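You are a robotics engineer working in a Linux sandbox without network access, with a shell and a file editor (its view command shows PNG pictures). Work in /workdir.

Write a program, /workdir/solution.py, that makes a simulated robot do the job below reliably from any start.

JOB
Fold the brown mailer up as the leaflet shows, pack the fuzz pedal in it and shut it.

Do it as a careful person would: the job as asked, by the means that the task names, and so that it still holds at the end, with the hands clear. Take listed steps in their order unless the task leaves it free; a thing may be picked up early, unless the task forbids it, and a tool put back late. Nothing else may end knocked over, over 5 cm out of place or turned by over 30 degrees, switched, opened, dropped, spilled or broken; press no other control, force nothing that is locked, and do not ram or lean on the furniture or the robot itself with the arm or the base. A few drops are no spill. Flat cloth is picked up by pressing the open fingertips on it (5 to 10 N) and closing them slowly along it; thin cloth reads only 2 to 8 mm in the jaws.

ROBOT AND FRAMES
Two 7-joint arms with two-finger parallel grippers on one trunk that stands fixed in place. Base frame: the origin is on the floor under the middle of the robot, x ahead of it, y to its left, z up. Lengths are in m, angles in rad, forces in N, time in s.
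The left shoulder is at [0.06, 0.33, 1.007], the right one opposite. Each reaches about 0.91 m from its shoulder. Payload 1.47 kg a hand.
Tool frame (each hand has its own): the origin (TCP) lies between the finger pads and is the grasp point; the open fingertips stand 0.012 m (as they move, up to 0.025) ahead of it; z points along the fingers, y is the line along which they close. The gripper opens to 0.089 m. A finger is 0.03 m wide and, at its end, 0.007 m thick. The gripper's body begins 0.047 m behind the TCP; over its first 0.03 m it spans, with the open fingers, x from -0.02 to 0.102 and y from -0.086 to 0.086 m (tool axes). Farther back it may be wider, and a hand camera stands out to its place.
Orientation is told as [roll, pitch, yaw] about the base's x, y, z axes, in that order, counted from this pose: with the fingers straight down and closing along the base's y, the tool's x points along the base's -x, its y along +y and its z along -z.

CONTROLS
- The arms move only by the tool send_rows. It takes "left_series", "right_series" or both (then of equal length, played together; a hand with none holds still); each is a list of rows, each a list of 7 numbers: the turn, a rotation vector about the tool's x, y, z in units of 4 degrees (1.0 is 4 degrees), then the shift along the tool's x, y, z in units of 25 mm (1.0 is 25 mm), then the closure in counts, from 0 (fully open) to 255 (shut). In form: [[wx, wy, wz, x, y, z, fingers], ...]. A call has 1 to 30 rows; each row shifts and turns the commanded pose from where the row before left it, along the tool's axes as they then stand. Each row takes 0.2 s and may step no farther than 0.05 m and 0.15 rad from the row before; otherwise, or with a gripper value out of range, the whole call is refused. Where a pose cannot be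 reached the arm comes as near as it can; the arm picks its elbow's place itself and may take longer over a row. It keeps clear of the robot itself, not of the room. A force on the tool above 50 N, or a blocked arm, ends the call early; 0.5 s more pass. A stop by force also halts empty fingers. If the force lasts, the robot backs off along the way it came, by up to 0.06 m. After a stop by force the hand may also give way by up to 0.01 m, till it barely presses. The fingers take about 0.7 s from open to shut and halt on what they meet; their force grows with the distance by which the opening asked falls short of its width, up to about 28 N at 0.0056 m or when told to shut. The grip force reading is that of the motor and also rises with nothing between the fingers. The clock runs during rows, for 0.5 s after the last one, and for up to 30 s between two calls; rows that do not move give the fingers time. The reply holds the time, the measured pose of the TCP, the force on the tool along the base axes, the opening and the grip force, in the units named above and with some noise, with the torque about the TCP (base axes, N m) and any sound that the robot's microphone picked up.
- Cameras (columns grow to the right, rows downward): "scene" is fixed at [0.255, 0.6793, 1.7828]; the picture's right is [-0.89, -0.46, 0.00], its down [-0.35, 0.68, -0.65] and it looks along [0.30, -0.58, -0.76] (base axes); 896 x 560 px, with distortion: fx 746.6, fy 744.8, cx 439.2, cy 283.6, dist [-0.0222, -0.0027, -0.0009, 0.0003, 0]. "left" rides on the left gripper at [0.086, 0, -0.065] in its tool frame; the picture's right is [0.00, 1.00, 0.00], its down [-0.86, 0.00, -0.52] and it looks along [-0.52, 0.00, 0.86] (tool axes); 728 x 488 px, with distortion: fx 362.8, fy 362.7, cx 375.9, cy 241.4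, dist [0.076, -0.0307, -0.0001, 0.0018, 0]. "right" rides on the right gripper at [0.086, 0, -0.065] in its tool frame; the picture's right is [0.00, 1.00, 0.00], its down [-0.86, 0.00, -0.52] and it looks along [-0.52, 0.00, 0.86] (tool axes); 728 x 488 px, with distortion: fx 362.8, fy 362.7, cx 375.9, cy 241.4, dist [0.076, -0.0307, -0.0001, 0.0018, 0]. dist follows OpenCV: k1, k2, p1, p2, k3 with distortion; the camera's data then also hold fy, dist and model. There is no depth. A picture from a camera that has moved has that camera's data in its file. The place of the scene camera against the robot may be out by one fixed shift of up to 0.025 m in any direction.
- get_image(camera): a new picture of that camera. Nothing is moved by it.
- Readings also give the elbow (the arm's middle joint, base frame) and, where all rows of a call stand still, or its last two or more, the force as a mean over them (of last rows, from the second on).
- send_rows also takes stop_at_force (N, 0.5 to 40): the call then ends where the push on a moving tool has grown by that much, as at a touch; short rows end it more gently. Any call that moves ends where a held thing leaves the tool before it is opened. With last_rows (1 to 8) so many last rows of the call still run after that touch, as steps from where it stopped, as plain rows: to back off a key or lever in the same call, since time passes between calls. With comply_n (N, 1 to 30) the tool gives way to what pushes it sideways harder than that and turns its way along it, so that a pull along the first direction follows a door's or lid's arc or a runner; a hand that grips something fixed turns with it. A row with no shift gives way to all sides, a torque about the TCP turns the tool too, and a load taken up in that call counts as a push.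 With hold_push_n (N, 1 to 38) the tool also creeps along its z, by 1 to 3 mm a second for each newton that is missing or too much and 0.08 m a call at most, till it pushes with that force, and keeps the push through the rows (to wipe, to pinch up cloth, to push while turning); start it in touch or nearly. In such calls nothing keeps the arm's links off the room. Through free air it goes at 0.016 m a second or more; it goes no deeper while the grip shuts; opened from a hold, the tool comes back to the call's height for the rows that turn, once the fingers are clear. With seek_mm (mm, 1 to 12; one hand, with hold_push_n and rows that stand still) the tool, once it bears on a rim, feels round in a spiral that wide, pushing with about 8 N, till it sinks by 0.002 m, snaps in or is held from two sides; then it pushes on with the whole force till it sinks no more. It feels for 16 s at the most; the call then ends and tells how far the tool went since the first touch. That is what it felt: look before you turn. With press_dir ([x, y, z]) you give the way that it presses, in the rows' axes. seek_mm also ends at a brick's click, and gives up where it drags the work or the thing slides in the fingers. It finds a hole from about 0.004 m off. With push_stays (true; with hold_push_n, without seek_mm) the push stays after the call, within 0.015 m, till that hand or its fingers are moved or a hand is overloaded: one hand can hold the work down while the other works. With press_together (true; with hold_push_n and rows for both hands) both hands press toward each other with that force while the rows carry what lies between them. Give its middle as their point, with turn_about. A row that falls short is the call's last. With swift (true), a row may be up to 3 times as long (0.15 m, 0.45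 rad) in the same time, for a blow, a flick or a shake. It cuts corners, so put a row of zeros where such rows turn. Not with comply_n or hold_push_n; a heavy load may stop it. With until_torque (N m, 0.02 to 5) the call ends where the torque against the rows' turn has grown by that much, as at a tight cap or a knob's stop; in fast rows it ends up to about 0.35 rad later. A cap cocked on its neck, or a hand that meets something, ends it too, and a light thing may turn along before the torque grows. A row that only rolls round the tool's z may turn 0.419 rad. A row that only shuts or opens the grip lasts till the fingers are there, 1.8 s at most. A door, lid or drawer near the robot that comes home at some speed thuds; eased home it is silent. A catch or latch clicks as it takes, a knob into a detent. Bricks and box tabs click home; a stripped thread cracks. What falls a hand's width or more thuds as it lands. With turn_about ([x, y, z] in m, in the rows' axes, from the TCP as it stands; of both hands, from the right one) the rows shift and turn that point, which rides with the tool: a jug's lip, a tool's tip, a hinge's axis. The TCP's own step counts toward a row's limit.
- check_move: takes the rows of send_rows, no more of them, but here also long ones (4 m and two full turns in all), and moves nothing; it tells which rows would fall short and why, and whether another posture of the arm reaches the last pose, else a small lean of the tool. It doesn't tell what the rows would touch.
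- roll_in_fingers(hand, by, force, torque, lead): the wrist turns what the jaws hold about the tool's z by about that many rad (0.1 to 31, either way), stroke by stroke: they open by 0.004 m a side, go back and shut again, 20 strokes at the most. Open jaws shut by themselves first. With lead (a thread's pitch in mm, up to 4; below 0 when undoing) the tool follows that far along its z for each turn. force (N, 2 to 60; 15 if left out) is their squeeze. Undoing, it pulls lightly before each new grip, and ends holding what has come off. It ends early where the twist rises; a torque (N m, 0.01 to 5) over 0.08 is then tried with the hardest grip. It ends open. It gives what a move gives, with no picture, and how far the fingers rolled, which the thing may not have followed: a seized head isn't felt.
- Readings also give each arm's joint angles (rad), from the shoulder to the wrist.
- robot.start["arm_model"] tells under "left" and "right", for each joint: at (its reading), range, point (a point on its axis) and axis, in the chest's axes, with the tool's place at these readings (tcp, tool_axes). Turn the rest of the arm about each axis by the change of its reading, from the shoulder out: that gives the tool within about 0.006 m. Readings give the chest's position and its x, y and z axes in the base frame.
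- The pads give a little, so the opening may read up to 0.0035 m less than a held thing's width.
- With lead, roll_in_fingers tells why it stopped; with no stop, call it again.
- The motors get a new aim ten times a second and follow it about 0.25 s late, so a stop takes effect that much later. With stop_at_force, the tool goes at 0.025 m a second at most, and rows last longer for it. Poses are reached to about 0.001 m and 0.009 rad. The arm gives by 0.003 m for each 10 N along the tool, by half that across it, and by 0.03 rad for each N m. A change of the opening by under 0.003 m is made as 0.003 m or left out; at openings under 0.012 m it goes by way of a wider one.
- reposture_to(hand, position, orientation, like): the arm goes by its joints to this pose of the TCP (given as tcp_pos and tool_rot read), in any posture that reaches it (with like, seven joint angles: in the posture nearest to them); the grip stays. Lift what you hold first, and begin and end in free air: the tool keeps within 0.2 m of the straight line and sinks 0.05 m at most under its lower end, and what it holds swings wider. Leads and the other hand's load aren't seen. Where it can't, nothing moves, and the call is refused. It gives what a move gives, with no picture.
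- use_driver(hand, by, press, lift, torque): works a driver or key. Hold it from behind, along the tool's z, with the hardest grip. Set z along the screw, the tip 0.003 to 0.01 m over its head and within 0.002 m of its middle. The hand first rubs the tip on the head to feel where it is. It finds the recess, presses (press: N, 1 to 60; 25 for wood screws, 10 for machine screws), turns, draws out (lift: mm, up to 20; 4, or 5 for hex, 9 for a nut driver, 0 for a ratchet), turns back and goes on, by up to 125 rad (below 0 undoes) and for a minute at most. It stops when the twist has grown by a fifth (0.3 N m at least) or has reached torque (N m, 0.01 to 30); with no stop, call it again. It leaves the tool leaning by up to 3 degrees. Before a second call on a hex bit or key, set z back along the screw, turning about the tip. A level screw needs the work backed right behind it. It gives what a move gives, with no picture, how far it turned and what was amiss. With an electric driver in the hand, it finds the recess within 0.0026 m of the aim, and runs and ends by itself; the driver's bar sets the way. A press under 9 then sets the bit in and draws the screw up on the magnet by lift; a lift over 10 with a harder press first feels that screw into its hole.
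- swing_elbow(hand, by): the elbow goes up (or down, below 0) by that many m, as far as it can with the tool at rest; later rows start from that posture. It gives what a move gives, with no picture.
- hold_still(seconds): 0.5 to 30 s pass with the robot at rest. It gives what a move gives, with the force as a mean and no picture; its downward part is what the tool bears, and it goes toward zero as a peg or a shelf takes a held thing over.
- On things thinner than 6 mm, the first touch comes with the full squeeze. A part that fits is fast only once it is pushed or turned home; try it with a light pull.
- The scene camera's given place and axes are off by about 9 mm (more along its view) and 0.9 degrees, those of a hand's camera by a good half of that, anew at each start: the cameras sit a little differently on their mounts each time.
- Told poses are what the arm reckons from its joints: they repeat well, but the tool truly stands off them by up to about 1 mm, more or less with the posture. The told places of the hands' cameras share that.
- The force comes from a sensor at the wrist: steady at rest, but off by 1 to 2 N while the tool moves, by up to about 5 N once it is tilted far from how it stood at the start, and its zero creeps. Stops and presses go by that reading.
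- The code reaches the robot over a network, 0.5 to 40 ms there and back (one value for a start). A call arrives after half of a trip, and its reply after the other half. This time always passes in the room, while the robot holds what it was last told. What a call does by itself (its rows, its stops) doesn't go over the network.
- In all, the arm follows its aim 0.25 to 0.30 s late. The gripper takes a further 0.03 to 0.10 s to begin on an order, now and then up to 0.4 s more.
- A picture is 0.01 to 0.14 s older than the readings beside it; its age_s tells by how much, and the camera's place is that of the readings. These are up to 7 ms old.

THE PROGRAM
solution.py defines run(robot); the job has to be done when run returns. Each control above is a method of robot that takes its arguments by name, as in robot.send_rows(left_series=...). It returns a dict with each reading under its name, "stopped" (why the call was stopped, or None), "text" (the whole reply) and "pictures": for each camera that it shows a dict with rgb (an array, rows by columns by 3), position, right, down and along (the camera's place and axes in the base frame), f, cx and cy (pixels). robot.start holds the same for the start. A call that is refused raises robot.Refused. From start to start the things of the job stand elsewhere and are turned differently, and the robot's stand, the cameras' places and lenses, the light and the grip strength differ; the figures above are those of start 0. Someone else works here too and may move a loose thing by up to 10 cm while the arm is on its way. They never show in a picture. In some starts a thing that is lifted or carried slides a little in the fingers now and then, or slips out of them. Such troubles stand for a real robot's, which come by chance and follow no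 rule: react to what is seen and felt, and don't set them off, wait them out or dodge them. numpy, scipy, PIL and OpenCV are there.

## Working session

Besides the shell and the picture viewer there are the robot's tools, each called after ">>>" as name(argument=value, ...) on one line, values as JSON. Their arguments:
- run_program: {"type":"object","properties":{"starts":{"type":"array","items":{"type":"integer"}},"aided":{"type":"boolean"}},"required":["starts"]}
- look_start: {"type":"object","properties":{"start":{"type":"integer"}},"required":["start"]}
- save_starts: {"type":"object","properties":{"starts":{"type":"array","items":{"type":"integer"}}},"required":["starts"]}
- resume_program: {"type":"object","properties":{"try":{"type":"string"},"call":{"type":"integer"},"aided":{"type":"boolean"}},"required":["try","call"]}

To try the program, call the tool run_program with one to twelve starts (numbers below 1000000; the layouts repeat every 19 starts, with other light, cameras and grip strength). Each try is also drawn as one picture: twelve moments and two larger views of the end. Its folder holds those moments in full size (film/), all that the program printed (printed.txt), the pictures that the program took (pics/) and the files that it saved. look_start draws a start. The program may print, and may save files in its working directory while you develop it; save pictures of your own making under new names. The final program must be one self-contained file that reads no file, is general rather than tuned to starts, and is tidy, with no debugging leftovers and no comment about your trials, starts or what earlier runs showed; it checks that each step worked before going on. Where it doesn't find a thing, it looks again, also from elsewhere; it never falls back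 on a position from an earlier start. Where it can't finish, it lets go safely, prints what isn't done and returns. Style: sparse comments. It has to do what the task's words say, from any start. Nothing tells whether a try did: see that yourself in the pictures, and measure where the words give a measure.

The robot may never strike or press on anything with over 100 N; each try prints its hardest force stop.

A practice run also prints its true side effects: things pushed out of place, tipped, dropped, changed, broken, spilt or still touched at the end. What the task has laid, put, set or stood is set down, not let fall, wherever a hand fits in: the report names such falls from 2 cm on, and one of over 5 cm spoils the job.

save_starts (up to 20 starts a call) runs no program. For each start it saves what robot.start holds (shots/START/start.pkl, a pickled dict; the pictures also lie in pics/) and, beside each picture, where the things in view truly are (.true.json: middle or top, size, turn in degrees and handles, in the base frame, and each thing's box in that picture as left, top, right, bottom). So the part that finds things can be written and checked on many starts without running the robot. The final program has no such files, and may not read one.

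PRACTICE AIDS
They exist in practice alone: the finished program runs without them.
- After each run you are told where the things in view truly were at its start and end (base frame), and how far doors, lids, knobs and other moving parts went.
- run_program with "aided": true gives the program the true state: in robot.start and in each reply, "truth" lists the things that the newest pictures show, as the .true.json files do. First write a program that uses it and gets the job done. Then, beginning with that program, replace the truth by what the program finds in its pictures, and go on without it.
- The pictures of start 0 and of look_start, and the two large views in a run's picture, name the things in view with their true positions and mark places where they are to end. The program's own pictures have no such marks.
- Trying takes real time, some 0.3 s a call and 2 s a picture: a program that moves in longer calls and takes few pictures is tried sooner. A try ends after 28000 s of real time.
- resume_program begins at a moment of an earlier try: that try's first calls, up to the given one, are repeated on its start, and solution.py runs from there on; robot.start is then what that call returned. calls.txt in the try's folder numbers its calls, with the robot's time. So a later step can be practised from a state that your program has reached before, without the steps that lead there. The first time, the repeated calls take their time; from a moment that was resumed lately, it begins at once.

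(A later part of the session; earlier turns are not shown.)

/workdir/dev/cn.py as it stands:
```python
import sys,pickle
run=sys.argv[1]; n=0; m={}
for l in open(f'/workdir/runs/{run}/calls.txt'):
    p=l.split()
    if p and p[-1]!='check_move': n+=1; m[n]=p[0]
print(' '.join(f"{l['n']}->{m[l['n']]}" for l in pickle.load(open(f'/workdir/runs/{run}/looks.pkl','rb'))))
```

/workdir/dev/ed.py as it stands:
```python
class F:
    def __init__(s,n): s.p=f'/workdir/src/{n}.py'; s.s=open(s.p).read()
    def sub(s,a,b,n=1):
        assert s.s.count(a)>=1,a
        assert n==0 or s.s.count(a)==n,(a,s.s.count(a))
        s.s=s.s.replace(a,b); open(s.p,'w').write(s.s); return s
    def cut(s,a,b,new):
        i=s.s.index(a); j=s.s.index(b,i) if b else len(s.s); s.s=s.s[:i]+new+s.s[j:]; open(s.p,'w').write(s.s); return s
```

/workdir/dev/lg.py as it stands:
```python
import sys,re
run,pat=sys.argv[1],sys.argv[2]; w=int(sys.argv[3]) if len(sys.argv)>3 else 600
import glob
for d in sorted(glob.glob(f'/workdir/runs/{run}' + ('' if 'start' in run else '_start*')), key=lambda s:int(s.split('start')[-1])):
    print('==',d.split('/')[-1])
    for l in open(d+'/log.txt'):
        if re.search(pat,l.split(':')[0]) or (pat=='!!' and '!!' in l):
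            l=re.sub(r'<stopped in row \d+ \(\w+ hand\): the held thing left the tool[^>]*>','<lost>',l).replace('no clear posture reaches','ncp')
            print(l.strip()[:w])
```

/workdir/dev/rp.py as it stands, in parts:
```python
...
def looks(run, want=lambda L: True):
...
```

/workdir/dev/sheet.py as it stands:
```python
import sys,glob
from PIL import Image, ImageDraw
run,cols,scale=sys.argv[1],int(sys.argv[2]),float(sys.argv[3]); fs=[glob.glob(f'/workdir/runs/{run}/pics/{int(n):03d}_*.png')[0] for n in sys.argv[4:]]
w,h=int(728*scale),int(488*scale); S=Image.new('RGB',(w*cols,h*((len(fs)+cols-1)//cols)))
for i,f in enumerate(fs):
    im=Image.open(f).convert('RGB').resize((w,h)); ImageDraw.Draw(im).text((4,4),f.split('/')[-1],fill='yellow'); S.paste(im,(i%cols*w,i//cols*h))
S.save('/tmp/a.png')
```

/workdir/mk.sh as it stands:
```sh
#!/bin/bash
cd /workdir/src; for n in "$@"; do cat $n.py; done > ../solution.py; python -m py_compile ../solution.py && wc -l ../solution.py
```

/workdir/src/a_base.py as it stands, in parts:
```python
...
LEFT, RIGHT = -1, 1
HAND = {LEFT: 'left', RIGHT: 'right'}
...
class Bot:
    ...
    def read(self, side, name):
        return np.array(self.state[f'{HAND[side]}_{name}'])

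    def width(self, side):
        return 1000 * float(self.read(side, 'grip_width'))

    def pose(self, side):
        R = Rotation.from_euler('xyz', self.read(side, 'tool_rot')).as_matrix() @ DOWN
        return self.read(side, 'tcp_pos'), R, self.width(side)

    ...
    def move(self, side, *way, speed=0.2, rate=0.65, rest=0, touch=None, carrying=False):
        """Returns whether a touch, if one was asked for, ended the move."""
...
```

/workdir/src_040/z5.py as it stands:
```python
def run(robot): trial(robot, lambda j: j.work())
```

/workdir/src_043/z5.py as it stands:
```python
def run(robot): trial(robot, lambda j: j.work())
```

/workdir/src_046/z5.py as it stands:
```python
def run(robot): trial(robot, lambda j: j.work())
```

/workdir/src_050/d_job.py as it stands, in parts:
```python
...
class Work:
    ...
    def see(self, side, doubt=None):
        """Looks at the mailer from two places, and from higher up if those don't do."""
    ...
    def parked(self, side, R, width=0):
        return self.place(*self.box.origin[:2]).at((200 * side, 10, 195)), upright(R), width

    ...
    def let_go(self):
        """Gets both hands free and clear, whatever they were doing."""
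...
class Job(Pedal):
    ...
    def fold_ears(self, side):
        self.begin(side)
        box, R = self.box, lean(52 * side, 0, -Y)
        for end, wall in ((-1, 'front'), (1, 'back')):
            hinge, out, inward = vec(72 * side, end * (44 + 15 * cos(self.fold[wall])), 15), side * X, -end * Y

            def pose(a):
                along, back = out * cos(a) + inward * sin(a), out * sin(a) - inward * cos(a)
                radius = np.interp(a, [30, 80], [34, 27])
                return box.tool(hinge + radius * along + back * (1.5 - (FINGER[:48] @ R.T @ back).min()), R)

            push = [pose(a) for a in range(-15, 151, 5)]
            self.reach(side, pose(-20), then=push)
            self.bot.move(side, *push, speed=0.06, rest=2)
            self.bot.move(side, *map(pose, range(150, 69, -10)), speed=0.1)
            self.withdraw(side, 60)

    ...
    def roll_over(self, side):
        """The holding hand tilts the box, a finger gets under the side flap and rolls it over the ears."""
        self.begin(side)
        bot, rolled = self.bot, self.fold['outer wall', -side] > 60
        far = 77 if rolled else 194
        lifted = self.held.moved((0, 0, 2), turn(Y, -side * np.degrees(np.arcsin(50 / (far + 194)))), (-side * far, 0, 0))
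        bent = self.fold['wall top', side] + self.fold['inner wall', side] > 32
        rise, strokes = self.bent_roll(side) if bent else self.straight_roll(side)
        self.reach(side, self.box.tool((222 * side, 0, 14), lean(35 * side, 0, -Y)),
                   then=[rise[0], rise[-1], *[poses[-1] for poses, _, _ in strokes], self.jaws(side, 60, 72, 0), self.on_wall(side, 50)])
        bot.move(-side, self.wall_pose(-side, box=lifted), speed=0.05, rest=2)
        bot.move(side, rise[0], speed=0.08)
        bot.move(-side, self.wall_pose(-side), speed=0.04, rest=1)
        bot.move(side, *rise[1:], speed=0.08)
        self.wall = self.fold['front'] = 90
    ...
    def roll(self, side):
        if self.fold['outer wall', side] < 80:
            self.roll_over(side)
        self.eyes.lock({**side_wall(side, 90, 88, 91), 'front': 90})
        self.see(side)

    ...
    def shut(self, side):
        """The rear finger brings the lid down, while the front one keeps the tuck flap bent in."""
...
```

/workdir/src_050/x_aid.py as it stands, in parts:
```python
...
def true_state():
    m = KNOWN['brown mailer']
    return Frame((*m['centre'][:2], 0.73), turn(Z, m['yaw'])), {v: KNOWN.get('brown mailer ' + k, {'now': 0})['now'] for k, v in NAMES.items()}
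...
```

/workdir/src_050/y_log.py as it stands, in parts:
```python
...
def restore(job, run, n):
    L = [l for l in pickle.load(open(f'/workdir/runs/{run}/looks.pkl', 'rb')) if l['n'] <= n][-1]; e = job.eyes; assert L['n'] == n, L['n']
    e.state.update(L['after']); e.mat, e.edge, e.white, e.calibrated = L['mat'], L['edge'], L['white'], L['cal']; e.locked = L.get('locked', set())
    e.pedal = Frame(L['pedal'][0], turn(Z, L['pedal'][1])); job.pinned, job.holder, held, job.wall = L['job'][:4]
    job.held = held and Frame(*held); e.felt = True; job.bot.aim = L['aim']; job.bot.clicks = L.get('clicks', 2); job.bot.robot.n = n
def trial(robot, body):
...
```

View /tmp/a.png

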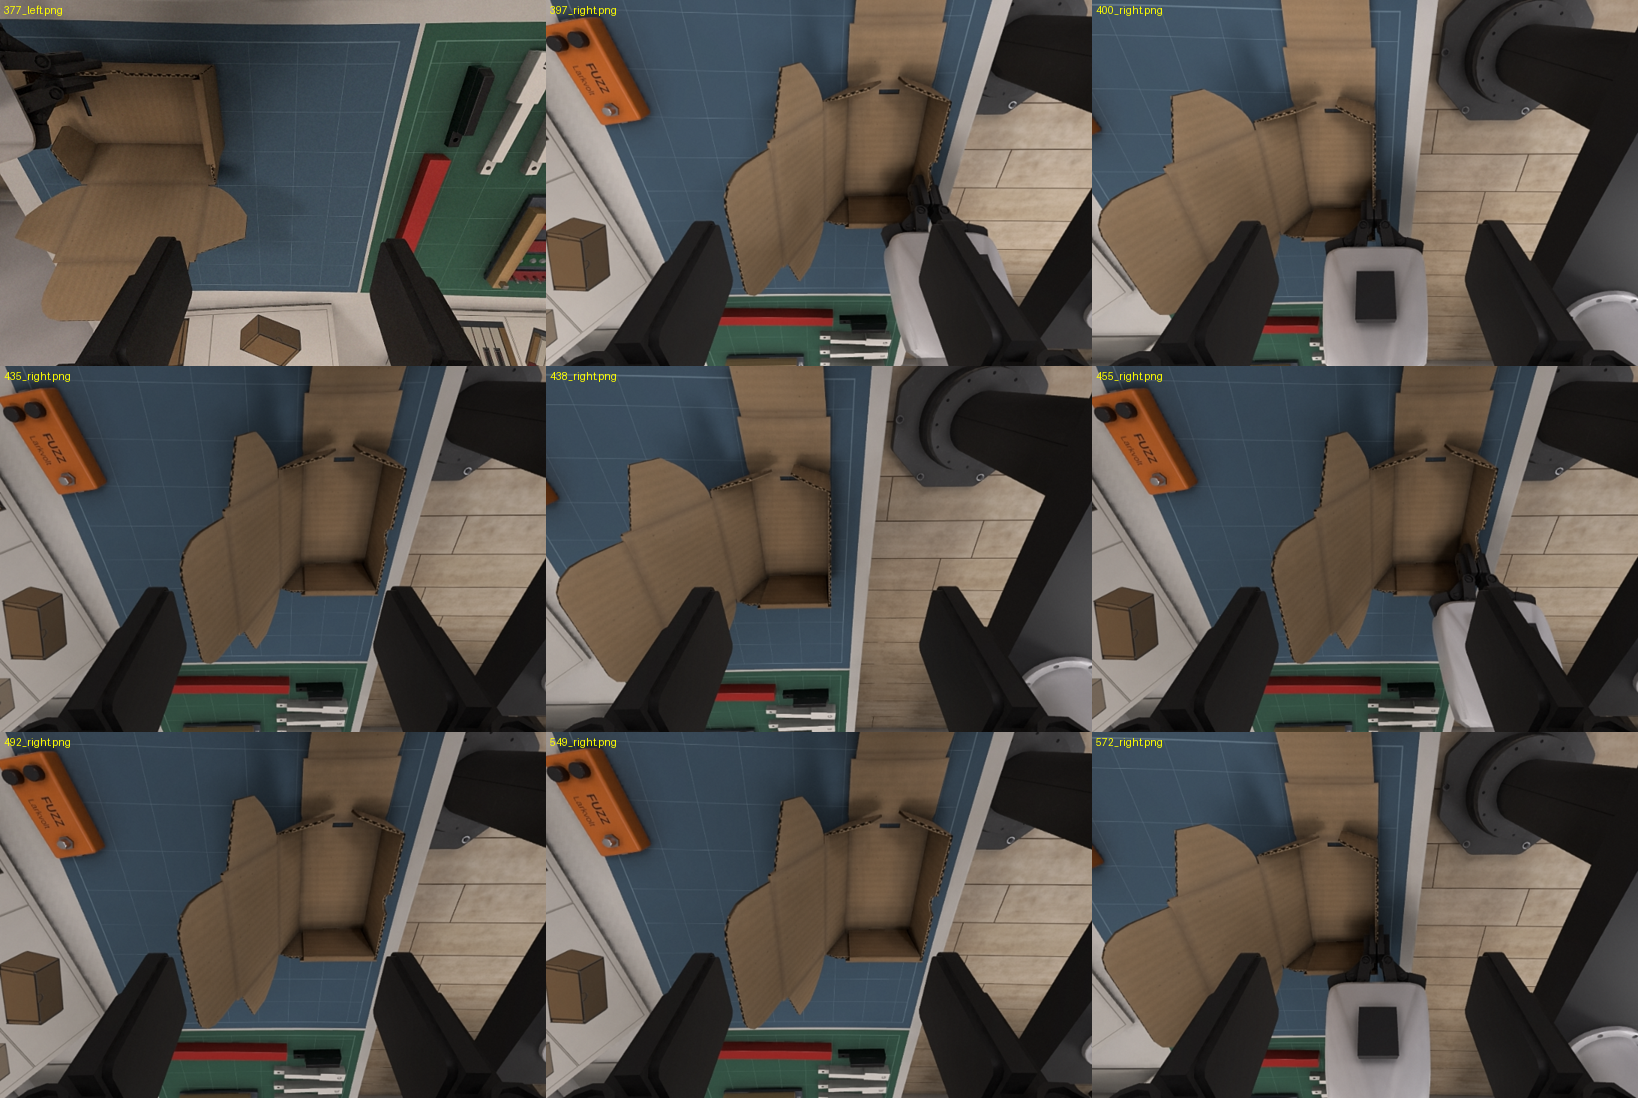

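```bash
cd /workdir; cp solution.py final_050.py; ./mk.sh a_base b_see c_eyes d_job y_log z5; cat src/z5.py
```

```text
1514 ../solution.py
def body(j):
    for stage in j.stages().values(): stage()
    j.let_go()
def run(robot): trial(robot, body)
```

>>> run_program(starts=[106,110], aided=true)

```text
start 106: the program ran to its end; ended at 971 s after 599 calls; force stops 1, the hardest at 50 N; side effects: none; picture: runs/051_start106/film.png
truly, at the start (base frame, m): brown mailer middle [0.478, 0.186, 0.732], turned 147.0 degrees; fuzz pedal middle [0.588, -0.091, 0.745], turned -22.0 degrees; brown mailer inside top [0.476, 0.183, 0.733], turned 147.0 degrees; black piano key middle [0.447, 0.386, 0.744], turned -88.0 degrees; brown mailer left lid wing middle [0.472, 0.022, 0.732], turned to -0.0 degrees (shut 90.0, open 0.0); g piano key middle [0.459, 0.438, 0.738], turned -93.0 degrees; brown mailer tuck flap middle [0.366, 0.012, 0.732], turned to 0.0 degrees (shut 90.0, open 0.0); e piano key middle [0.459, 0.49, 0.738], turned -87.0 degrees; key rail middle [0.615, 0.37, 0.739], turned -2.0 degrees; brown mailer right front ear middle [0.439, 0.294, 0.732], turned to -0.0 degrees (shut 90.0, open 0.0); brown mailer lid middle [0.401, 0.067, 0.732], turned to -0.0 degrees (shut 90.0, open 0.0); b piano key middle [0.459, 0.542, 0.738], turned -93.0 degrees; brown mailer front wall middle [0.516, 0.246, 0.732], turned to -0.0 degrees (shut 90.0, open 0.0); brown mailer left back ear middle [0.517, 0.078, 0.732], turned to 0.0 degrees (shut 90.0, open 0.0); brown mailer right outer wall middle [0.391, 0.242, 0.732], turned to -0.0 degrees (shut 90.0, open 0.0); brown mailer right wall top middle [0.365, 0.259, 0.732], turned to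 -0.0 degrees (shut 90.0, open 0.0)
truly, at the end (base frame, m): brown mailer middle [0.441, 0.041, 0.731], turned -88.0 degrees; fuzz pedal middle [0.437, 0.041, 0.748], turned -88.0 degrees; brown mailer inside top [0.445, 0.041, 0.733], turned -88.0 degrees; black piano key middle [0.447, 0.386, 0.744], turned -88.0 degrees; g piano key middle [0.459, 0.438, 0.738], turned -93.0 degrees; e piano key middle [0.459, 0.49, 0.738], turned -87.0 degrees; b piano key middle [0.459, 0.542, 0.738], turned -93.0 degrees; brown mailer left wall top middle [0.439, 0.114, 0.786], turned to 93.9 degrees (shut 90.0, open 0.0); key rail middle [0.615, 0.37, 0.739], turned -2.0 degrees; brown mailer left outer wall middle [0.439, 0.117, 0.759], turned to 89.5 degrees (shut 90.0, open 0.0); brown mailer left lid wing middle [0.441, 0.104, 0.765], turned to 95.5 degrees (shut 90.0, open 0.0); brown mailer left inner wall middle [0.439, 0.11, 0.759], turned to 85.4 degrees (shut 90.0, open 0.0); low c piano key middle [0.459, 0.594, 0.738], turned -87.0 degrees; brown mailer lid middle [0.442, 0.041, 0.785], turned to 91.5 degrees (shut 90.0, open 0.0); brown mailer right wall top middle [0.443, -0.031, 0.786], turned to 93.8 degrees (shut 90.0, open 0.0); f piano key middle [0.459, 0.646, 0.738], turned -92.0 degrees
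truly, parts that move: brown mailer left lid wing turns from 90 (shut) to 0 (open) degrees: -0 at the start, -0 to 172 on the way, 95.5 at the end; brown mailer tuck flap turns from 90 (shut) to 0 (open) degrees: 0 at the start, -1.6 to 110.5 on the way, 88 at the end; brown mailer right front ear turns from 90 (shut) to 0 (open) degrees: -0 at the start, -11 to 152.6 on the way, 89.3 at the end; brown mailer lid turns from 90 (shut) to 0 (open) degrees: -0 at the start, -86.4 to 91.5 on the way, 91.5 at the end; brown mailer front wall turns from 90 (shut) to 0 (open) degrees: -0 at the start, -0 to 140.3 on the way, 89.4 at the end; brown mailer left back ear turns from 90 (shut) to 0 (open) degrees: 0 at the start, -2.7 to 144 on the way, 89.3 at the end; brown mailer right outer wall turns from 90 (shut) to 0 (open) degrees: -0 at the start, -0.1 to 90.5 on the way, 89.5 at the end; brown mailer right wall top turns from 90 (shut) to 0 (open) degrees: -0 at the start, -0.1 to 98.9 on the way, 93.8 at the end
[45] Could not yet slide the blank to the table's edge: the left hand was stopped: stopped in row 18 (left hand): the force on the tool passed its limit at 50 N (the readings are from after the stop); the 
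[502] END ok 971.0

start 110: the program ran to its end; ended at 1166 s after 713 calls; force stops 0; side effects: none; picture: runs/051_start110/film.png
truly, at the start (base frame, m): brown mailer middle [0.522, -0.044, 0.732], turned 32.0 degrees; fuzz pedal middle [0.79, -0.041, 0.745], turned 100.0 degrees; brown mailer inside top [0.52, -0.04, 0.733], turned 32.0 degrees; brown mailer left front ear middle [0.481, -0.151, 0.732], turned to -0.0 degrees (shut 90.0, open 0.0); brown mailer tuck flap middle [0.413, 0.133, 0.732], turned to 0.0 degrees (shut 90.0, open 0.0); brown mailer lid middle [0.448, 0.077, 0.732], turned to -0.0 degrees (shut 90.0, open 0.0); brown mailer right lid wing middle [0.52, 0.121, 0.732], turned to -0.0 degrees (shut 90.0, open 0.0); brown mailer front wall middle [0.559, -0.104, 0.732], turned to -0.0 degrees (shut 90.0, open 0.0); brown mailer left lid wing middle [0.376, 0.032, 0.732], turned to -0.0 degrees (shut 90.0, open 0.0); brown mailer back wall middle [0.484, 0.017, 0.732], turned to -0.1 degrees (shut 90.0, open 0.0); brown mailer right back ear middle [0.563, 0.064, 0.732], turned to -0.0 degrees (shut 90.0, open 0.0); brown mailer left wall top middle [0.407, -0.114, 0.732], turned to -0.0 degrees (shut 90.0, open 0.0); brown mailer left outer wall middle [0.434, -0.098, 0.732], turned to -0.1 degrees (shut 90.0, open 0.0); brown mailer left inner wall middle [0.382, -0.13, 0.732], turned to 0.0 degrees (shut 90.0, open 0.0); brown mailer left back ear middle [0.408, -0.032, 0.732], turned to 0.0 degrees (shut 90.0, open 0.0); brown mailer right front ear middle [0.636, -0.055, 0.732], turned to -0.0 degrees (shut 90.0, open 0.0)
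truly, at the end (base frame, m): brown mailer middle [0.5, 0.043, 0.731], turned -91.0 degrees; fuzz pedal middle [0.498, 0.043, 0.748], turned -91.0 degrees; brown mailer inside top [0.504, 0.043, 0.733], turned -91.0 degrees; black piano key middle [0.497, 0.386, 0.744], turned -88.0 degrees; g piano key middle [0.509, 0.438, 0.738], turned -93.0 degrees; e piano key middle [0.509, 0.49, 0.738], turned -87.0 degrees; b piano key middle [0.509, 0.542, 0.738], turned -93.0 degrees; brown mailer left wall top middle [0.5, 0.116, 0.786], turned to 93.4 degrees (shut 90.0, open 0.0); brown mailer left outer wall middle [0.5, 0.119, 0.759], turned to 89.5 degrees (shut 90.0, open 0.0); brown mailer left inner wall middle [0.5, 0.112, 0.759], turned to 85.9 degrees (shut 90.0, open 0.0); brown mailer left lid wing middle [0.502, 0.106, 0.765], turned to 95.1 degrees (shut 90.0, open 0.0); key rail middle [0.665, 0.37, 0.739], turned -2.0 degrees; low c piano key middle [0.509, 0.594, 0.738], turned -87.0 degrees; brown mailer lid middle [0.5, 0.043, 0.785], turned to 91.5 degrees (shut 90.0, open 0.0); brown mailer right wall top middle [0.499, -0.03, 0.786], turned to 92.6 degrees (shut 90.0, open 0.0); f piano key middle [0.509, 0.646, 0.738], turned -92.0 degrees
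truly, parts that move: brown mailer left front ear turns from 90 (shut) to 0 (open) degrees: -0 at the start, -10.9 to 148.9 on the way, 89.3 at the end; brown mailer tuck flap turns from 90 (shut) to 0 (open) degrees: 0 at the start, -1.5 to 114.2 on the way, 88 at the end; brown mailer lid turns from 90 (shut) to 0 (open) degrees: -0 at the start, -86.3 to 91.5 on the way, 91.5 at the end; brown mailer right lid wing turns from 90 (shut) to 0 (open) degrees: -0 at the start, -0 to 172 on the way, 95.5 at the end; brown mailer front wall turns from 90 (shut) to 0 (open) degrees: -0 at the start, -0 to 140.2 on the way, 89.3 at the end; brown mailer left lid wing turns from 90 (shut) to 0 (open) degrees: -0 at the start, -0 to 172 on the way, 95.1 at the end; brown mailer back wall turns from 90 (shut) to 0 (open) degrees: -0.1 at the start, -0.1 to 136.9 on the way, 91 at the end; brown mailer right back ear turns from 90 (shut) to 0 (open) degrees: -0 at the start, -3 to 144.4 on the way, 89.3 at the end
[310] Could not yet roll over the right wall: the right wall is not rolled over
[357] Could not yet roll over the right wall: the right wall is not rolled over
[597] END ok 1165.8
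```

```bash
cd /workdir; python dev/lg.py 051_start110 'roll_over|fold_ears|fold_back' 560; python - <<'E'
import json
q=json.load(open('/workdir/runs/051_start110/q.json'))
for r in q:
    if r[1]=='roll_over' and 294<r[0]<306: print(r[0],r[2][0],r[3],[round(a,2) for a in r[4]],[round(a,2) for a in r[5]],r[6])
E
python dev/cn.py 051_start110 | tr ' ' '\n' | awk -F'->' '$1>260 && $1<420' | tr '\n' ' '
```

```text
== 051_start110
142-161 t318 fold_back: (q0.73 0,-1/0.4) [158]B137,L15 [159]B68,L2 | F l3 r17
169-205 t409 fold_ears: (q0.46 1,-2/0.5) [182]@498,43,732/-90 (q0.53 1,-1/0.3) [194]rF116 [195]rF139 [196]rF72 [201]rB114 [202]rB144 [203]B60,rB75 | F l1 r3
213-247 t497 fold_ears: (q0.66 1,-2/0.2) (q0.46 -0,-1/-0.1) [236]lF131 [237]lF149 [238]lF78 [243]B71,lB127 [244]B62,lB148 [245]lB77 | F l3 r0
253-271 t538 roll_over: [255]F64,@499,41,753/-90 [257]F72,lO13,lT8,lI7,@500,42,732/-90 [258]lO55 [259]F90,lF86 [260]lB90,lO90 [261]lT43 [263]lT100,lI30 [264]lI59 [265]lT73,lI108 [266]lT80,lI100 [268]<heard: click> | F l13 r1
277-310 t609 roll_over: (q0.60 -0,-1/0.0) (q0.62 1,-1/0.4) [298]@501,45,747/-90 [300]rO11,rT7,rI6,@501,43,732/-90 [301]rO22,rT51 [303]rO5,rT22,rI-1 [308]rF89 [309]rF72 !!Could not yet roll over the right wall: the right wall is not rolled over | F r4 l3
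327-357 t694 roll_over: (q0.62 0,-1/0.3) (q0.62 1,-1/0.2) [345]@501,44,747/-90 [347]@502,43,732/-90 [348]rO24,rT51,rI10 [350]rF86,rO62 [351]rT73 [352]rO30,rT35,rI-0 [356]rF79,rO23 !!Could not yet roll over the right wall: the right wall is not rolled over | F l4 r3
374-409 t788 roll_over: (q0.63 0,-1/0.3) (q0.64 1,-0/-0.2) [392]@500,45,747/-89 [393]rO34 [394]rO46,rT41,@500,44,732/-89 [395]rF87,rO63,rT35 [397]rB84,rO82 [398]rO90,rT61 [399]rT100,rI16 [400]rI58 [401]rT78,rI91 [403]rT71,rI109 [404]rT79,rI100 [407]<heard: click> | F l2 r13
295 r [0.5126, -0.1575, 1.0276] [0.0, 0.0, 0.0] [-1.01, 0.53, 1.67, 1.81, -0.53, 1.41, -2.38] [-0.4, 0.3, -0.1]
296 r [0.505, -0.2228, 0.8055] [0.61, -0.01, 0.01] [-1.33, 1.11, 1.34, 2.29, -0.73, 0.72, -2.69] [0.1, 0.6, 0.2]
297 r [0.505, -0.195, 0.764] [0.61, -0.01, 0.02] [-1.2, 1.13, 1.21, 2.27, -0.81, 0.6, -2.65] [-0.4, 0.5, -0.2]
298 l [0.4569, 0.0911, 0.7889] [0.0, -0.62, -1.57] [2.33, -0.62, -2.0, 2.47, 0.19, 0.24, 1.6] [-0.2, -0.1, 1.2]
299 r [0.5039, -0.1547, 0.7614] [0.61, -0.01, 0.02] [-1.08, 1.12, 1.18, 2.27, -0.84, 0.53, -2.56] [-0.3, 0.4, 0.0]
300 l [0.4574, 0.0813, 0.7811] [0.0, -0.44, -1.57] [2.62, -0.46, -2.19, 2.42, 0.15, 0.28, 1.78] [-0.7, 0.2, 3.0]
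301 r [0.5027, -0.1085, 0.8315] [0.5, -0.01, 0.01] [-1.01, 0.95, 1.35, 2.25, -0.76, 0.63, -2.38] [-0.2, -0.8, -0.7]
302 l [0.4577, 0.0808, 0.782] [0.01, -0.44, -1.57] [2.62, -0.46, -2.19, 2.43, 0.15, 0.27, 1.78] [0.8, 0.1, 3.4]
303 r [0.5018, -0.0416, 0.8537] [0.35, -0.01, 0.01] [-0.73, 0.81, 1.32, 2.11, -0.73, 0.74, -2.19] [-0.2, 0.6, -0.2]
304 r [0.4934, -0.0043, 0.8414] [-0.01, -0.21, 0.01] [-0.3, 0.6, 1.09, 2.03, -0.93, 0.86, -1.84] [-0.3, 0.6, 0.2]
305 r [0.4943, -0.0296, 0.8401] [-0.01, -0.22, 0.01] [-0.39, 0.56, 1.11, 2.09, -0.92, 0.81, -1.88] [-0.3, 0.6, -0.1]
275->333 283->343 292->355 325->391 331->399 339->410 372->446 378->454 386->465 413->495 
```

```bash
cd /workdir; python dev/lg.py 051_start106 'slide|shut' 600 | cut -c1-620; python - <<'E'
import json,glob,re
q=json.load(open('/workdir/runs/051_start106/q.json'))
for r in q:
    if r[1]=='slide' and 41<r[0]<47: print(r[0],r[2],r[3],[round(a,2) for a in r[4]],[round(a,2) for a in r[5]],r[6])
E
grep -l "passed its limit" runs/*/log.txt | while read f; do echo $f; grep -o "\[[0-9]*\][^ ]*<stopped in row [0-9]* ([a-z]* hand): the force" $f | head -2; done
cat > src/z6.py <<'E'


def body(j):
    restore(j, '051_start110', 292)
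    j.bot.clicks = 1
    j.straight_roll = j.bent_roll
    j.bot.move(RIGHT, j.parked(RIGHT, *j.bot.aim[RIGHT][1:]))
    j.roll(RIGHT)
    j.let_go()


def run(robot):
    trial(robot, body)
E
./mk.sh a_base b_see c_eyes d_job y_log z6
```

```text
== 051_start106
40-45 t83 slide: [43]<touch> [45]@466,156,731/172,<stopped in row 18 (left hand): the force on the tool passed its limit at 50 N (the readings are from after the> !!Could not yet slide the blank to the table's edge: the left hand was stopped: stopped in row 18 (left hand): the force on the tool passed its limit at 50 N (the readings are from after the stop); the  | F r1 l10
57-84 t165 slide: [60]<touch> [62]@461,142,731/-149 [63]<lost> (q0.73* -6,-6/0.3) (p-5,-4/0) [69]<touch> [71]@454,126,731/-111 [72]<lost> (q0.81* -5,-5/0.6) (p-4,-2/0) [78]<touch> [80]@422,48,731/-88 (q0.78* -7,-3/0.1) (p-7,-1/-0) | F r1 l12
103-113 t219 slide: [107]<touch> [109]@421,28,731/-90 (q0.75 1,1/0.2) (p-) | F r1 l10
466-491 t953 shut: (q0.75 -1,0/0.1) [478]L40 [481]T110 [482]L66 [484]L92,T88 [488]<lost> | F r5 l19
42 left [0.4693, 0.1754, 0.7624] [0.01, -0.0, 2.54] [-0.82, 0.72, 1.17, 2.29, -0.98, 0.81, 0.44] [-0.2, -0.2, -0.1]
43 left [0.4701, 0.1755, 0.7454] [0.0, 0.0, 2.54] [-0.78, 0.74, 1.11, 2.28, -1.03, 0.78, 0.47] [0.1, -0.1, 0.5]
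44 left [0.4703, 0.1754, 0.745] [0.0, 0.0, 2.54] [-0.78, 0.74, 1.11, 2.28, -1.03, 0.78, 0.47] [-2.6, 0.8, 9.8]
45 left [0.457, 0.1394, 0.7448] [0.0, 0.0, -2.72] [-0.56, 0.61, 0.97, 2.3, -0.87, 0.66, 1.49] [-0.7, -0.4, 3.6]
runs/043_start12/log.txt
runs/043_start18/log.txt
runs/046_start35/log.txt
[60]<stopped in row 2 (left hand): the force
runs/048_start31/log.txt
[30]@487,239,731/180,<stopped in row 3 (left hand): the force
runs/051_start106/log.txt
[45]@466,156,731/172,<stopped in row 18 (left hand): the force
1523 ../solution.py
```

>>> resume_program(try="051_start110", call=355, aided=true)

```text
start 110: the program ran to its end; ended at 634 s after 36 calls; force stops 0; side effects: none; picture: runs/052_start110/film.png
truly, at the start (base frame, m): brown mailer middle [0.522, -0.044, 0.732], turned 32.0 degrees; fuzz pedal middle [0.79, -0.041, 0.745], turned 100.0 degrees; brown mailer inside top [0.52, -0.04, 0.733], turned 32.0 degrees; brown mailer left front ear middle [0.481, -0.151, 0.732], turned to -0.0 degrees (shut 90.0, open 0.0); brown mailer tuck flap middle [0.413, 0.133, 0.732], turned to 0.0 degrees (shut 90.0, open 0.0); brown mailer lid middle [0.448, 0.077, 0.732], turned to -0.0 degrees (shut 90.0, open 0.0); brown mailer right lid wing middle [0.52, 0.121, 0.732], turned to -0.0 degrees (shut 90.0, open 0.0); brown mailer front wall middle [0.559, -0.104, 0.732], turned to -0.0 degrees (shut 90.0, open 0.0); brown mailer left lid wing middle [0.376, 0.032, 0.732], turned to -0.0 degrees (shut 90.0, open 0.0); brown mailer back wall middle [0.484, 0.017, 0.732], turned to -0.1 degrees (shut 90.0, open 0.0); brown mailer right back ear middle [0.563, 0.064, 0.732], turned to -0.0 degrees (shut 90.0, open 0.0); brown mailer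 left wall top middle [0.407, -0.114, 0.732], turned to -0.0 degrees (shut 90.0, open 0.0); brown mailer left outer wall middle [0.434, -0.098, 0.732], turned to -0.1 degrees (shut 90.0, open 0.0); brown mailer left inner wall middle [0.382, -0.13, 0.732], turned to 0.0 degrees (shut 90.0, open 0.0); brown mailer left back ear middle [0.408, -0.032, 0.732], turned to 0.0 degrees (shut 90.0, open 0.0); brown mailer right front ear middle [0.636, -0.055, 0.732], turned to -0.0 degrees (shut 90.0, open 0.0)
truly, at the end (base frame, m): brown mailer middle [0.501, 0.044, 0.731], turned -90.0 degrees; fuzz pedal middle [0.79, -0.041, 0.745], turned 100.0 degrees; brown mailer inside top [0.505, 0.044, 0.733], turned -90.0 degrees; black piano key middle [0.497, 0.386, 0.744], turned -88.0 degrees; g piano key middle [0.509, 0.438, 0.738], turned -93.0 degrees; e piano key middle [0.509, 0.49, 0.738], turned -87.0 degrees; brown mailer left wall top middle [0.501, 0.116, 0.787], turned to 81.6 degrees (shut 90.0, open 0.0); b piano key middle [0.509, 0.542, 0.738], turned -93.0 degrees; brown mailer left lid wing middle [0.591, 0.128, 0.816], turned to 0.4 degrees (shut 90.0, open 0.0); brown mailer left front ear middle [0.475, 0.116, 0.757], turned to 89.3 degrees (shut 90.0, open 0.0); brown mailer left outer wall middle [0.501, 0.12, 0.759], turned to 89.5 degrees (shut 90.0, open 0.0); brown mailer left inner wall middle [0.501, 0.113, 0.761], turned to 97.6 degrees (shut 90.0, open 0.0); key rail middle [0.665, 0.37, 0.739], turned -2.0 degrees; brown mailer left back ear middle [0.541, 0.116, 0.763], turned to 89.1 degrees (shut 90.0, open 0.0); low c piano key middle [0.509, 0.594, 0.738], turned -87.0 degrees; brown mailer tuck flap middle [0.623, 0.044, 0.875],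 turned to 1.1 degrees (shut 90.0, open 0.0)
truly, parts that move: brown mailer left front ear turns from 90 (shut) to 0 (open) degrees: -0 at the start, -10.9 to 148.9 on the way, 89.3 at the end; brown mailer tuck flap turns from 90 (shut) to 0 (open) degrees: 0 at the start, 0 to 2.7 on the way, 1.1 at the end; brown mailer lid turns from 90 (shut) to 0 (open) degrees: -0 at the start, -0 to 15.2 on the way, 1.4 at the end; brown mailer right lid wing turns from 90 (shut) to 0 (open) degrees: -0 at the start, -0 to 0.6 on the way, 0.4 at the end; brown mailer front wall turns from 90 (shut) to 0 (open) degrees: -0 at the start, -0 to 140.2 on the way, 89.9 at the end; brown mailer left lid wing turns from 90 (shut) to 0 (open) degrees: -0 at the start, -0 to 0.6 on the way, 0.4 at the end; brown mailer back wall turns from 90 (shut) to 0 (open) degrees: -0.1 at the start, -0.1 to 136.9 on the way, 60.4 at the end; brown mailer right back ear turns from 90 (shut) to 0 (open) degrees: -0 at the start, -3 to 144.4 on the way, 89.1 at the end
[325] END ok 633.9
```

```bash
cd /workdir; python dev/lg.py 052_start110 '' 600 | cut -c1-640; grep -c "passed its limit" runs/043_start12/log.txt runs/043_start18/log.txt; grep -o "[a-z_]*: .\{0,160\}passed its limit" runs/043_start12/log.txt runs/046_start35/log.txt | cut -c1-260; python - <<'E'
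import json
for run,lo,hi in (('046_start35',57,60),('043_start12',0,0)):
    q=json.load(open(f'/workdir/runs/{run}/q.json'))
    for r in q:
        if r[1]=='slide' and lo<r[0]<=hi: print(r[0],r[2],r[3],[round(a,2) for a in r[4]],[round(a,2) for a in r[5]],r[6])
E
python dev/sheet.py 050_start106 3 0.6 $(ls runs/050_start106/pics/*.png | xargs -n1 basename | sort -n | tail -12 | cut -d_ -f1 | sed 's/^0*//')
```

```text
== 052_start110
293-293 t573 -: [293]F90,B60,lF89,lB89,lO90,lT81,lI98,rF72,rB75,@501,43,732/-90,P790,-41,745/100/0 | F r1
294-313 t614 roll_over: [298]@500,44,747/-90 [299]rO-17,rT89,rI26,@501,53,743/-90 [300]rO15,rT76,rI19,@502,50,733/-90 [301]rF86,rO60,rT45,@501,45,732/-90 [303]rO71 [304]rB85,rO83,rT56 [305]rT88,rI34 [306]rT99,rI61 [307]rO90,rT71,rI109 [308]rT78,rI101 [311]<heard: click> | F r11 l19
314-318 t619 see: (q0.41 1,-1/0.5) | F r1
319-325 t634 let_go: !!END ok 633.9 | F r0 l1
runs/043_start12/log.txt:1
runs/043_start18/log.txt:1
runs/043_start12/log.txt:far: 1, the hardest at 50 N | stopped in row 18 (left hand): the force on the tool passed its limit
runs/043_start12/log.txt:edge: the left hand was stopped: stopped in row 18 (left hand): the force on the tool passed its limit
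runs/046_start35/log.txt:slide: [58]<touch> [60]<stopped in row 2 (left hand): the force on the tool passed its limit
runs/046_start35/log.txt:edge: the left hand was stopped: stopped in row 2 (left hand): the force on the tool passed its limit
58 left [0.4514, 0.1142, 0.7453] [-0.0, -0.0, -3.03] [-0.55, 0.68, 1.02, 2.26, -0.93, 0.73, 1.26] [-0.1, 0.4, 0.7]
59 left [0.4519, 0.1136, 0.745] [-0.0, -0.0, -3.03] [-0.54, 0.68, 1.02, 2.26, -0.94, 0.73, 1.27] [-2.9, 2.5, 10.0]
60 left [0.4512, 0.1134, 0.7457] [-0.01, -0.0, -3.03] [-0.54, 0.68, 1.02, 2.26, -0.93, 0.73, 1.27] [-0.1, 0.1, -0.1]
```

View /tmp/a.png

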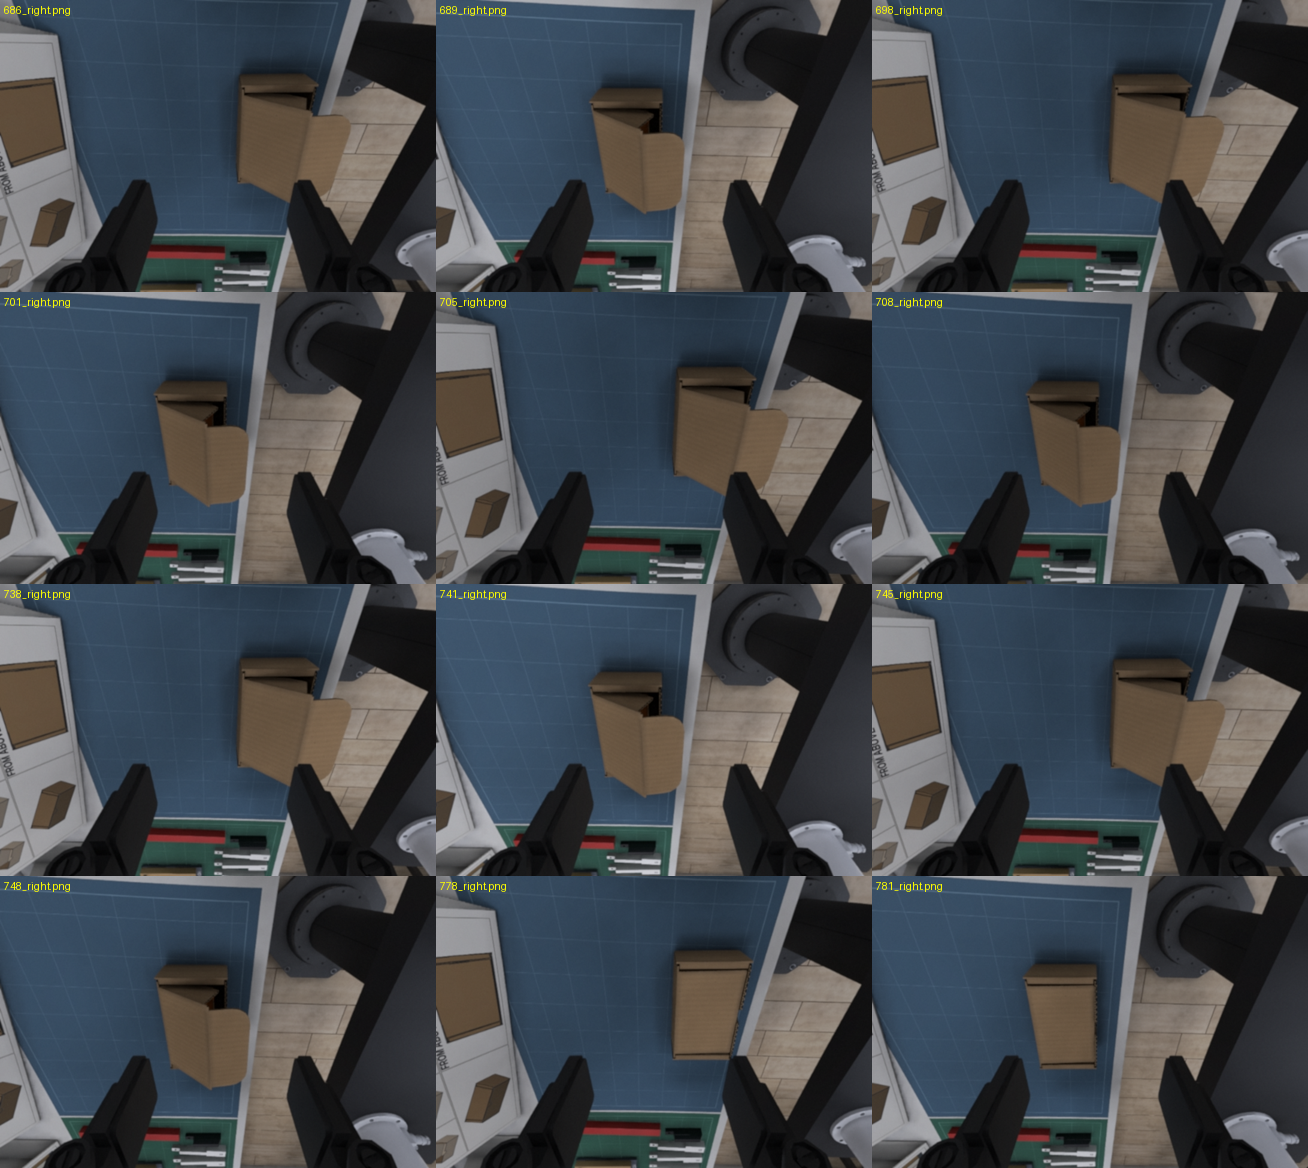

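```bash
cd /workdir; python - <<'E'
exec(open('dev/ed.py').read())
f=F('d_job')
f.sub("for end, wall in ((-1, 'front'), (1, 'back')):","for end, wall, most in ((-1, 'front', 165), (1, 'back', 150)):")
f.sub("push = [pose(a) for a in range(-15, 151, 5)]","push = [pose(a) for a in range(-15, most + 1, 5)]")
f.sub("*map(pose, range(150, 69, -10))","*map(pose, range(most, 69, -10))")
f.sub("self.fold['inner wall', side] > 32","self.fold['inner wall', side] > 16")
E
grep get_image runs/050_start106/calls.txt | tail -24 | awk '{printf "%s@%s ", $1,$2}'; echo; ls runs/050_start106/pics/*.png | xargs -n1 basename | sort -n | tail -24 | tr '\n' ' '; python dev/cn.py 051_start106 | tr ' ' '\n' | tail -5
```

```text
524@843.9 526@845.9 534@861.7 537@863.3 548@882.2 551@883.8 555@887.1 558@888.7 589@942.4 592@944.0 596@948.2 599@949.8 630@1003.3 633@1004.9 642@1021.1 645@1022.8 649@1026.9 652@1028.5 681@1083.5 684@1085.2 688@1089.4 691@1091.0 720@1142.2 723@1143.8 
577_right.png 579_right.png 587_left.png 590_left.png 601_right.png 604_right.png 608_right.png 612_right.png 644_right.png 647_right.png 651_right.png 654_right.png 686_right.png 689_right.png 698_right.png 701_right.png 705_right.png 708_right.png 738_right.png 741_right.png 745_right.png 748_right.png 778_right.png 781_right.png 430->516
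452->541
464->555
469->562
497->594
```

```bash
cd /workdir; cat > src/z6.py <<'E'


def body(j):
    restore(j, '051_start106', 469)
    j.bot.aim = {s: j.bot.pose(s) for s in HAND}
    j.bot.move(RIGHT, j.parked(RIGHT, *j.bot.aim[RIGHT][1:]))
    move, n = j.bot.move, [0]
    def mv(side, *way, **k):
        fine = sys._getframe(1).f_code.co_name == 'shut' and side == RIGHT and k.get('speed') == 0.02 and len(way) > 5
        for i in range(0, len(way), 3) if fine else [0]:
            r = move(side, *(way[i:i + 3] if fine else way), **({**k, 'rest': 0} if fine and i + 3 < len(way) else k))
            if sys._getframe(1).f_code.co_name == 'shut':
                t = true_state()
                log(j.bot.robot.n, HAND[side][0], 'L%.1f T%.1f F%.1f B%.1f W%.0f,%.0f' % (t['lid'], t['tuck'], t['front'], t['back'], t['wing', LEFT], t['wing', RIGHT]), '@%.1f,%.1f/%.0f' % (1000 * (t['x'] - j.fold['x']), 1000 * (t['y'] - j.fold['y']), t['yaw'] - j.fold['yaw']), 'w%.1f/%.1f' % (j.bot.width(side), j.bot.aim[side][2]), j.bot.read(side, 'contact_force').round(0))
        return r
    j.bot.move = mv
    j.shut(RIGHT)
    j.see(RIGHT, {'lid': 45, 'tuck': 50})
    j.let_go()


def run(robot):
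    trial(robot, body)
E
./mk.sh a_base b_see c_eyes d_job y_log z6
```

```text
1533 ../solution.py
```

>>> resume_program(try="050_start106", call=551, aided=true)

```text
start 106: the program ran to its end; ended at 962 s after 58 calls; force stops 0; side effects: none; picture: runs/053_start106/film.png
truly, at the start (base frame, m): brown mailer middle [0.478, 0.186, 0.732], turned 147.0 degrees; fuzz pedal middle [0.588, -0.091, 0.745], turned -22.0 degrees; brown mailer inside top [0.476, 0.183, 0.733], turned 147.0 degrees; black piano key middle [0.447, 0.386, 0.744], turned -88.0 degrees; brown mailer left lid wing middle [0.472, 0.022, 0.732], turned to -0.0 degrees (shut 90.0, open 0.0); g piano key middle [0.459, 0.438, 0.738], turned -93.0 degrees; brown mailer tuck flap middle [0.366, 0.012, 0.732], turned to 0.0 degrees (shut 90.0, open 0.0); e piano key middle [0.459, 0.49, 0.738], turned -87.0 degrees; key rail middle [0.615, 0.37, 0.739], turned -2.0 degrees; brown mailer right front ear middle [0.439, 0.294, 0.732], turned to -0.0 degrees (shut 90.0, open 0.0); brown mailer lid middle [0.401, 0.067, 0.732], turned to -0.0 degrees (shut 90.0, open 0.0); b piano key middle [0.459, 0.542, 0.738], turned -93.0 degrees; brown mailer front wall middle [0.516, 0.246, 0.732], turned to -0.0 degrees (shut 90.0, open 0.0); brown mailer left back ear middle [0.517, 0.078, 0.732], turned to 0.0 degrees (shut 90.0, open 0.0); brown mailer right outer wall middle [0.391, 0.242, 0.732], turned to -0.0 degrees (shut 90.0, open 0.0); brown mailer right wall top middle [0.365, 0.259, 0.732], turned to -0.0 degrees (shut 90.0, open 0.0)
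truly, at the end (base frame, m): brown mailer middle [0.444, 0.04, 0.731], turned -89.0 degrees; black piano key middle [0.447, 0.386, 0.744], turned -88.0 degrees; g piano key middle [0.459, 0.438, 0.738], turned -93.0 degrees; e piano key middle [0.459, 0.49, 0.738], turned -87.0 degrees; b piano key middle [0.459, 0.542, 0.738], turned -93.0 degrees; key rail middle [0.615, 0.37, 0.739], turned -2.0 degrees; brown mailer left wall top middle [0.443, 0.112, 0.786], turned to 93.6 degrees (shut 90.0, open 0.0); brown mailer left outer wall middle [0.443, 0.116, 0.759], turned to 89.5 degrees (shut 90.0, open 0.0); brown mailer left front ear middle [0.418, 0.112, 0.757], turned to 89.3 degrees (shut 90.0, open 0.0); brown mailer left inner wall middle [0.443, 0.108, 0.759], turned to 85.6 degrees (shut 90.0, open 0.0); brown mailer left back ear middle [0.468, 0.113, 0.757], turned to 89.3 degrees (shut 90.0, open 0.0); low c piano key middle [0.459, 0.594, 0.738], turned -87.0 degrees; brown mailer lid middle [0.445, 0.04, 0.785], turned to 91.5 degrees (shut 90.0, open 0.0); brown mailer right wall top middle [0.446, -0.033, 0.786], turned to 93.8 degrees (shut 90.0, open 0.0); f piano key middle [0.459, 0.646, 0.738], turned -92.0 degrees; brown mailer right outer wall middle [0.446, -0.036, 0.759], turned to 89.5 degrees (shut 90.0, open 0.0)
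truly, parts that move: brown mailer left lid wing turns from 90 (shut) to 0 (open) degrees: -0 at the start, -0 to 172 on the way, 95 at the end; brown mailer tuck flap turns from 90 (shut) to 0 (open) degrees: 0 at the start, -1.6 to 111.4 on the way, 88 at the end; brown mailer right front ear turns from 90 (shut) to 0 (open) degrees: -0 at the start, -11 to 153.3 on the way, 89.3 at the end; brown mailer lid turns from 90 (shut) to 0 (open) degrees: -0 at the start, -85.7 to 91.5 on the way, 91.5 at the end; brown mailer front wall turns from 90 (shut) to 0 (open) degrees: -0 at the start, -0 to 140.3 on the way, 89.4 at the end; brown mailer left back ear turns from 90 (shut) to 0 (open) degrees: 0 at the start, -2.5 to 144.7 on the way, 89.3 at the end; brown mailer right outer wall turns from 90 (shut) to 0 (open) degrees: -0 at the start, -0.1 to 90.5 on the way, 89.5 at the end; brown mailer right wall top turns from 90 (shut) to 0 (open) degrees: -0 at the start, -0.1 to 99.1 on the way, 93.8 at the end
[521] END ok 962.1
```

```bash
cd /workdir; cut -c1-200 runs/053_start106/log.txt | head -40; python - <<'E'
import pickle,numpy as np
for L in pickle.load(open('/workdir/runs/051_start106/looks.pkl','rb')):
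    if L['kind']=='c': print(L['n'],L['calls'],'z',L['after']['z'],[round(1000*L['after'][s,i],1) for s in(-1,1) for i in range(6)])
print(L['after']['z'])
E
ls runs/050_start106/pics/*.png | xargs -n1 basename | sort -n | head -26 | tr '\n' ' '
```

```text
470-470 t885 -: [470]L-42,T52,lW95,lF89,lB89,lO90,lT94,lI85,rW95,rF89,rB89,rO90,rT94,rI85,@444,40,731/-89,P441,42,748/-88/0 | F r1
480 l L-41.8 T52.4 F89.2 B89.1 W95,95 @0.9,-0.8/-0 w57.9/56.0 [-6.  3. 21.]
485 r L40.8 T52.6 F89.4 B90.7 W95,95 @0.9,-0.8/-0 w79.2/80.0 [1. 0. 1.]
486 r L44.1 T52.5 F89.4 B91.4 W95,95 @0.9,-0.8/-0 w71.1/71.2 [1. 1. 2.]
487 r L44.7 T52.5 F89.4 B91.4 W95,95 @0.9,-0.8/-0 w60.3/60.8 [0. 1. 1.]
488 r L44.8 T56.4 F89.4 B91.4 W95,95 @0.9,-0.8/-0 w54.9/54.9 [1. 1. 1.]
489 r L45.4 T66.4 F89.4 B91.4 W95,95 @0.9,-0.8/-0 w50.7/50.9 [ 0. -0.  1.]
490 r L44.9 T78.2 F89.4 B91.4 W95,95 @0.9,-0.8/-0 w45.9/45.9 [-0. -0.  1.]
491 r L45.5 T88.5 F89.4 B91.2 W95,95 @0.9,-0.8/-0 w40.8/40.5 [-1.  0.  2.]
492 r L46.0 T99.9 F89.4 B91.1 W95,95 @0.9,-0.8/-0 w34.5/35.1 [-2. -0.  2.]
493 r L46.7 T111.4 F89.4 B90.6 W95,95 @0.9,-0.8/-0 w28.8/29.5 [-1.  0.  2.]
494 r L51.9 T108.6 F89.4 B90.6 W95,95 @0.9,-0.8/-0 w29.1/28.1 [-1.  1.  2.]
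495 r L57.5 T109.0 F89.4 B90.6 W95,95 @0.9,-0.8/-0 w27.6/26.9 [-1.  0.  3.]
496 r L63.3 T106.3 F89.4 B90.6 W95,95 @0.9,-0.8/-0 w27.6/25.7 [-3.  0.  3.]
497 r L65.8 T107.8 F89.4 B90.6 W95,95 @0.9,-0.8/-0 w26.1/25.3 [-2.  0.  3.]
498 r L66.4 T104.8 F89.4 B90.6 W95,95 @0.9,-0.8/-0 w44.1/44.0 [1. 0. 1.]
499 r L71.5 T103.0 F89.4 B90.6 W95,95 @0.9,-0.8/-0 w44.4/44.0 [1. 0. 2.]
500 r L78.2 T99.3 F89.4 B90.6 W95,95 @0.9,-0.8/-0 w44.1/44.0 [ 1. -0.  2.]
501 r L85.1 T94.1 F89.4 B90.6 W95,95 @0.9,-0.8/-0 w44.1/44.0 [1. 1. 0.]
502 r L90.2 T89.3 F89.4 B90.6 W95,95 @0.9,-0.8/-0 w44.1/44.0 [0. 0. 2.]
503 r L91.5 T88.0 F89.4 B90.6 W95,95 @0.9,-0.8/-0 w44.4/44.0 [ 0. -0.  5.]
504 r L91.5 T88.0 F89.4 B90.6 W95,95 @0.9,-0.8/-0 w44.1/44.0 [0. 0. 0.]
471-510 t944 shut: (q0.79 -1,1/0.2) [476]F89,B89 [484]T61 [485]L41,T53 [489]T66 [490]T78 [491]T88 [492]T100 [493]T111 [494]L52 [496]L63 [498]T105 [499]L72 [500]L78 [501]L85,T94 [503]L92,T88 [507]<stop
511-517 t953 see: (q0.83* -0,0/0.0 L=90(92) T=85(88)) | F r1
518-521 t962 let_go: !!END ok 962.1 | F l0 r0
102 [88, 90, 92, 98, 100, 102] z 0.72994008731463 [np.float64(-2.2), np.float64(-5.0), np.float64(-8.6), np.float64(-5.5), np.float64(6.0), np.float64(9.7), np.float64(0.9), np.float64(0.8), np.float64(1.0), np.float64(-7.5), np.float64(5.3), np.float64(-2.7)]
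0.7299467948470073
000_left.png 000_right.png 000_scene.png 009_left.png 010_right.png 027_right.png 029_right.png 032_right.png 035_right.png 037_right.png 050_right.png 054_right.png 071_left.png 084_left.png 098_left.png 110_left.png 117_left.png 121_left.png 124_left.png 132_right.png 135_right.png 139_right.png 154_left.png 166_right.png 169_right.png 199_right.png 
```

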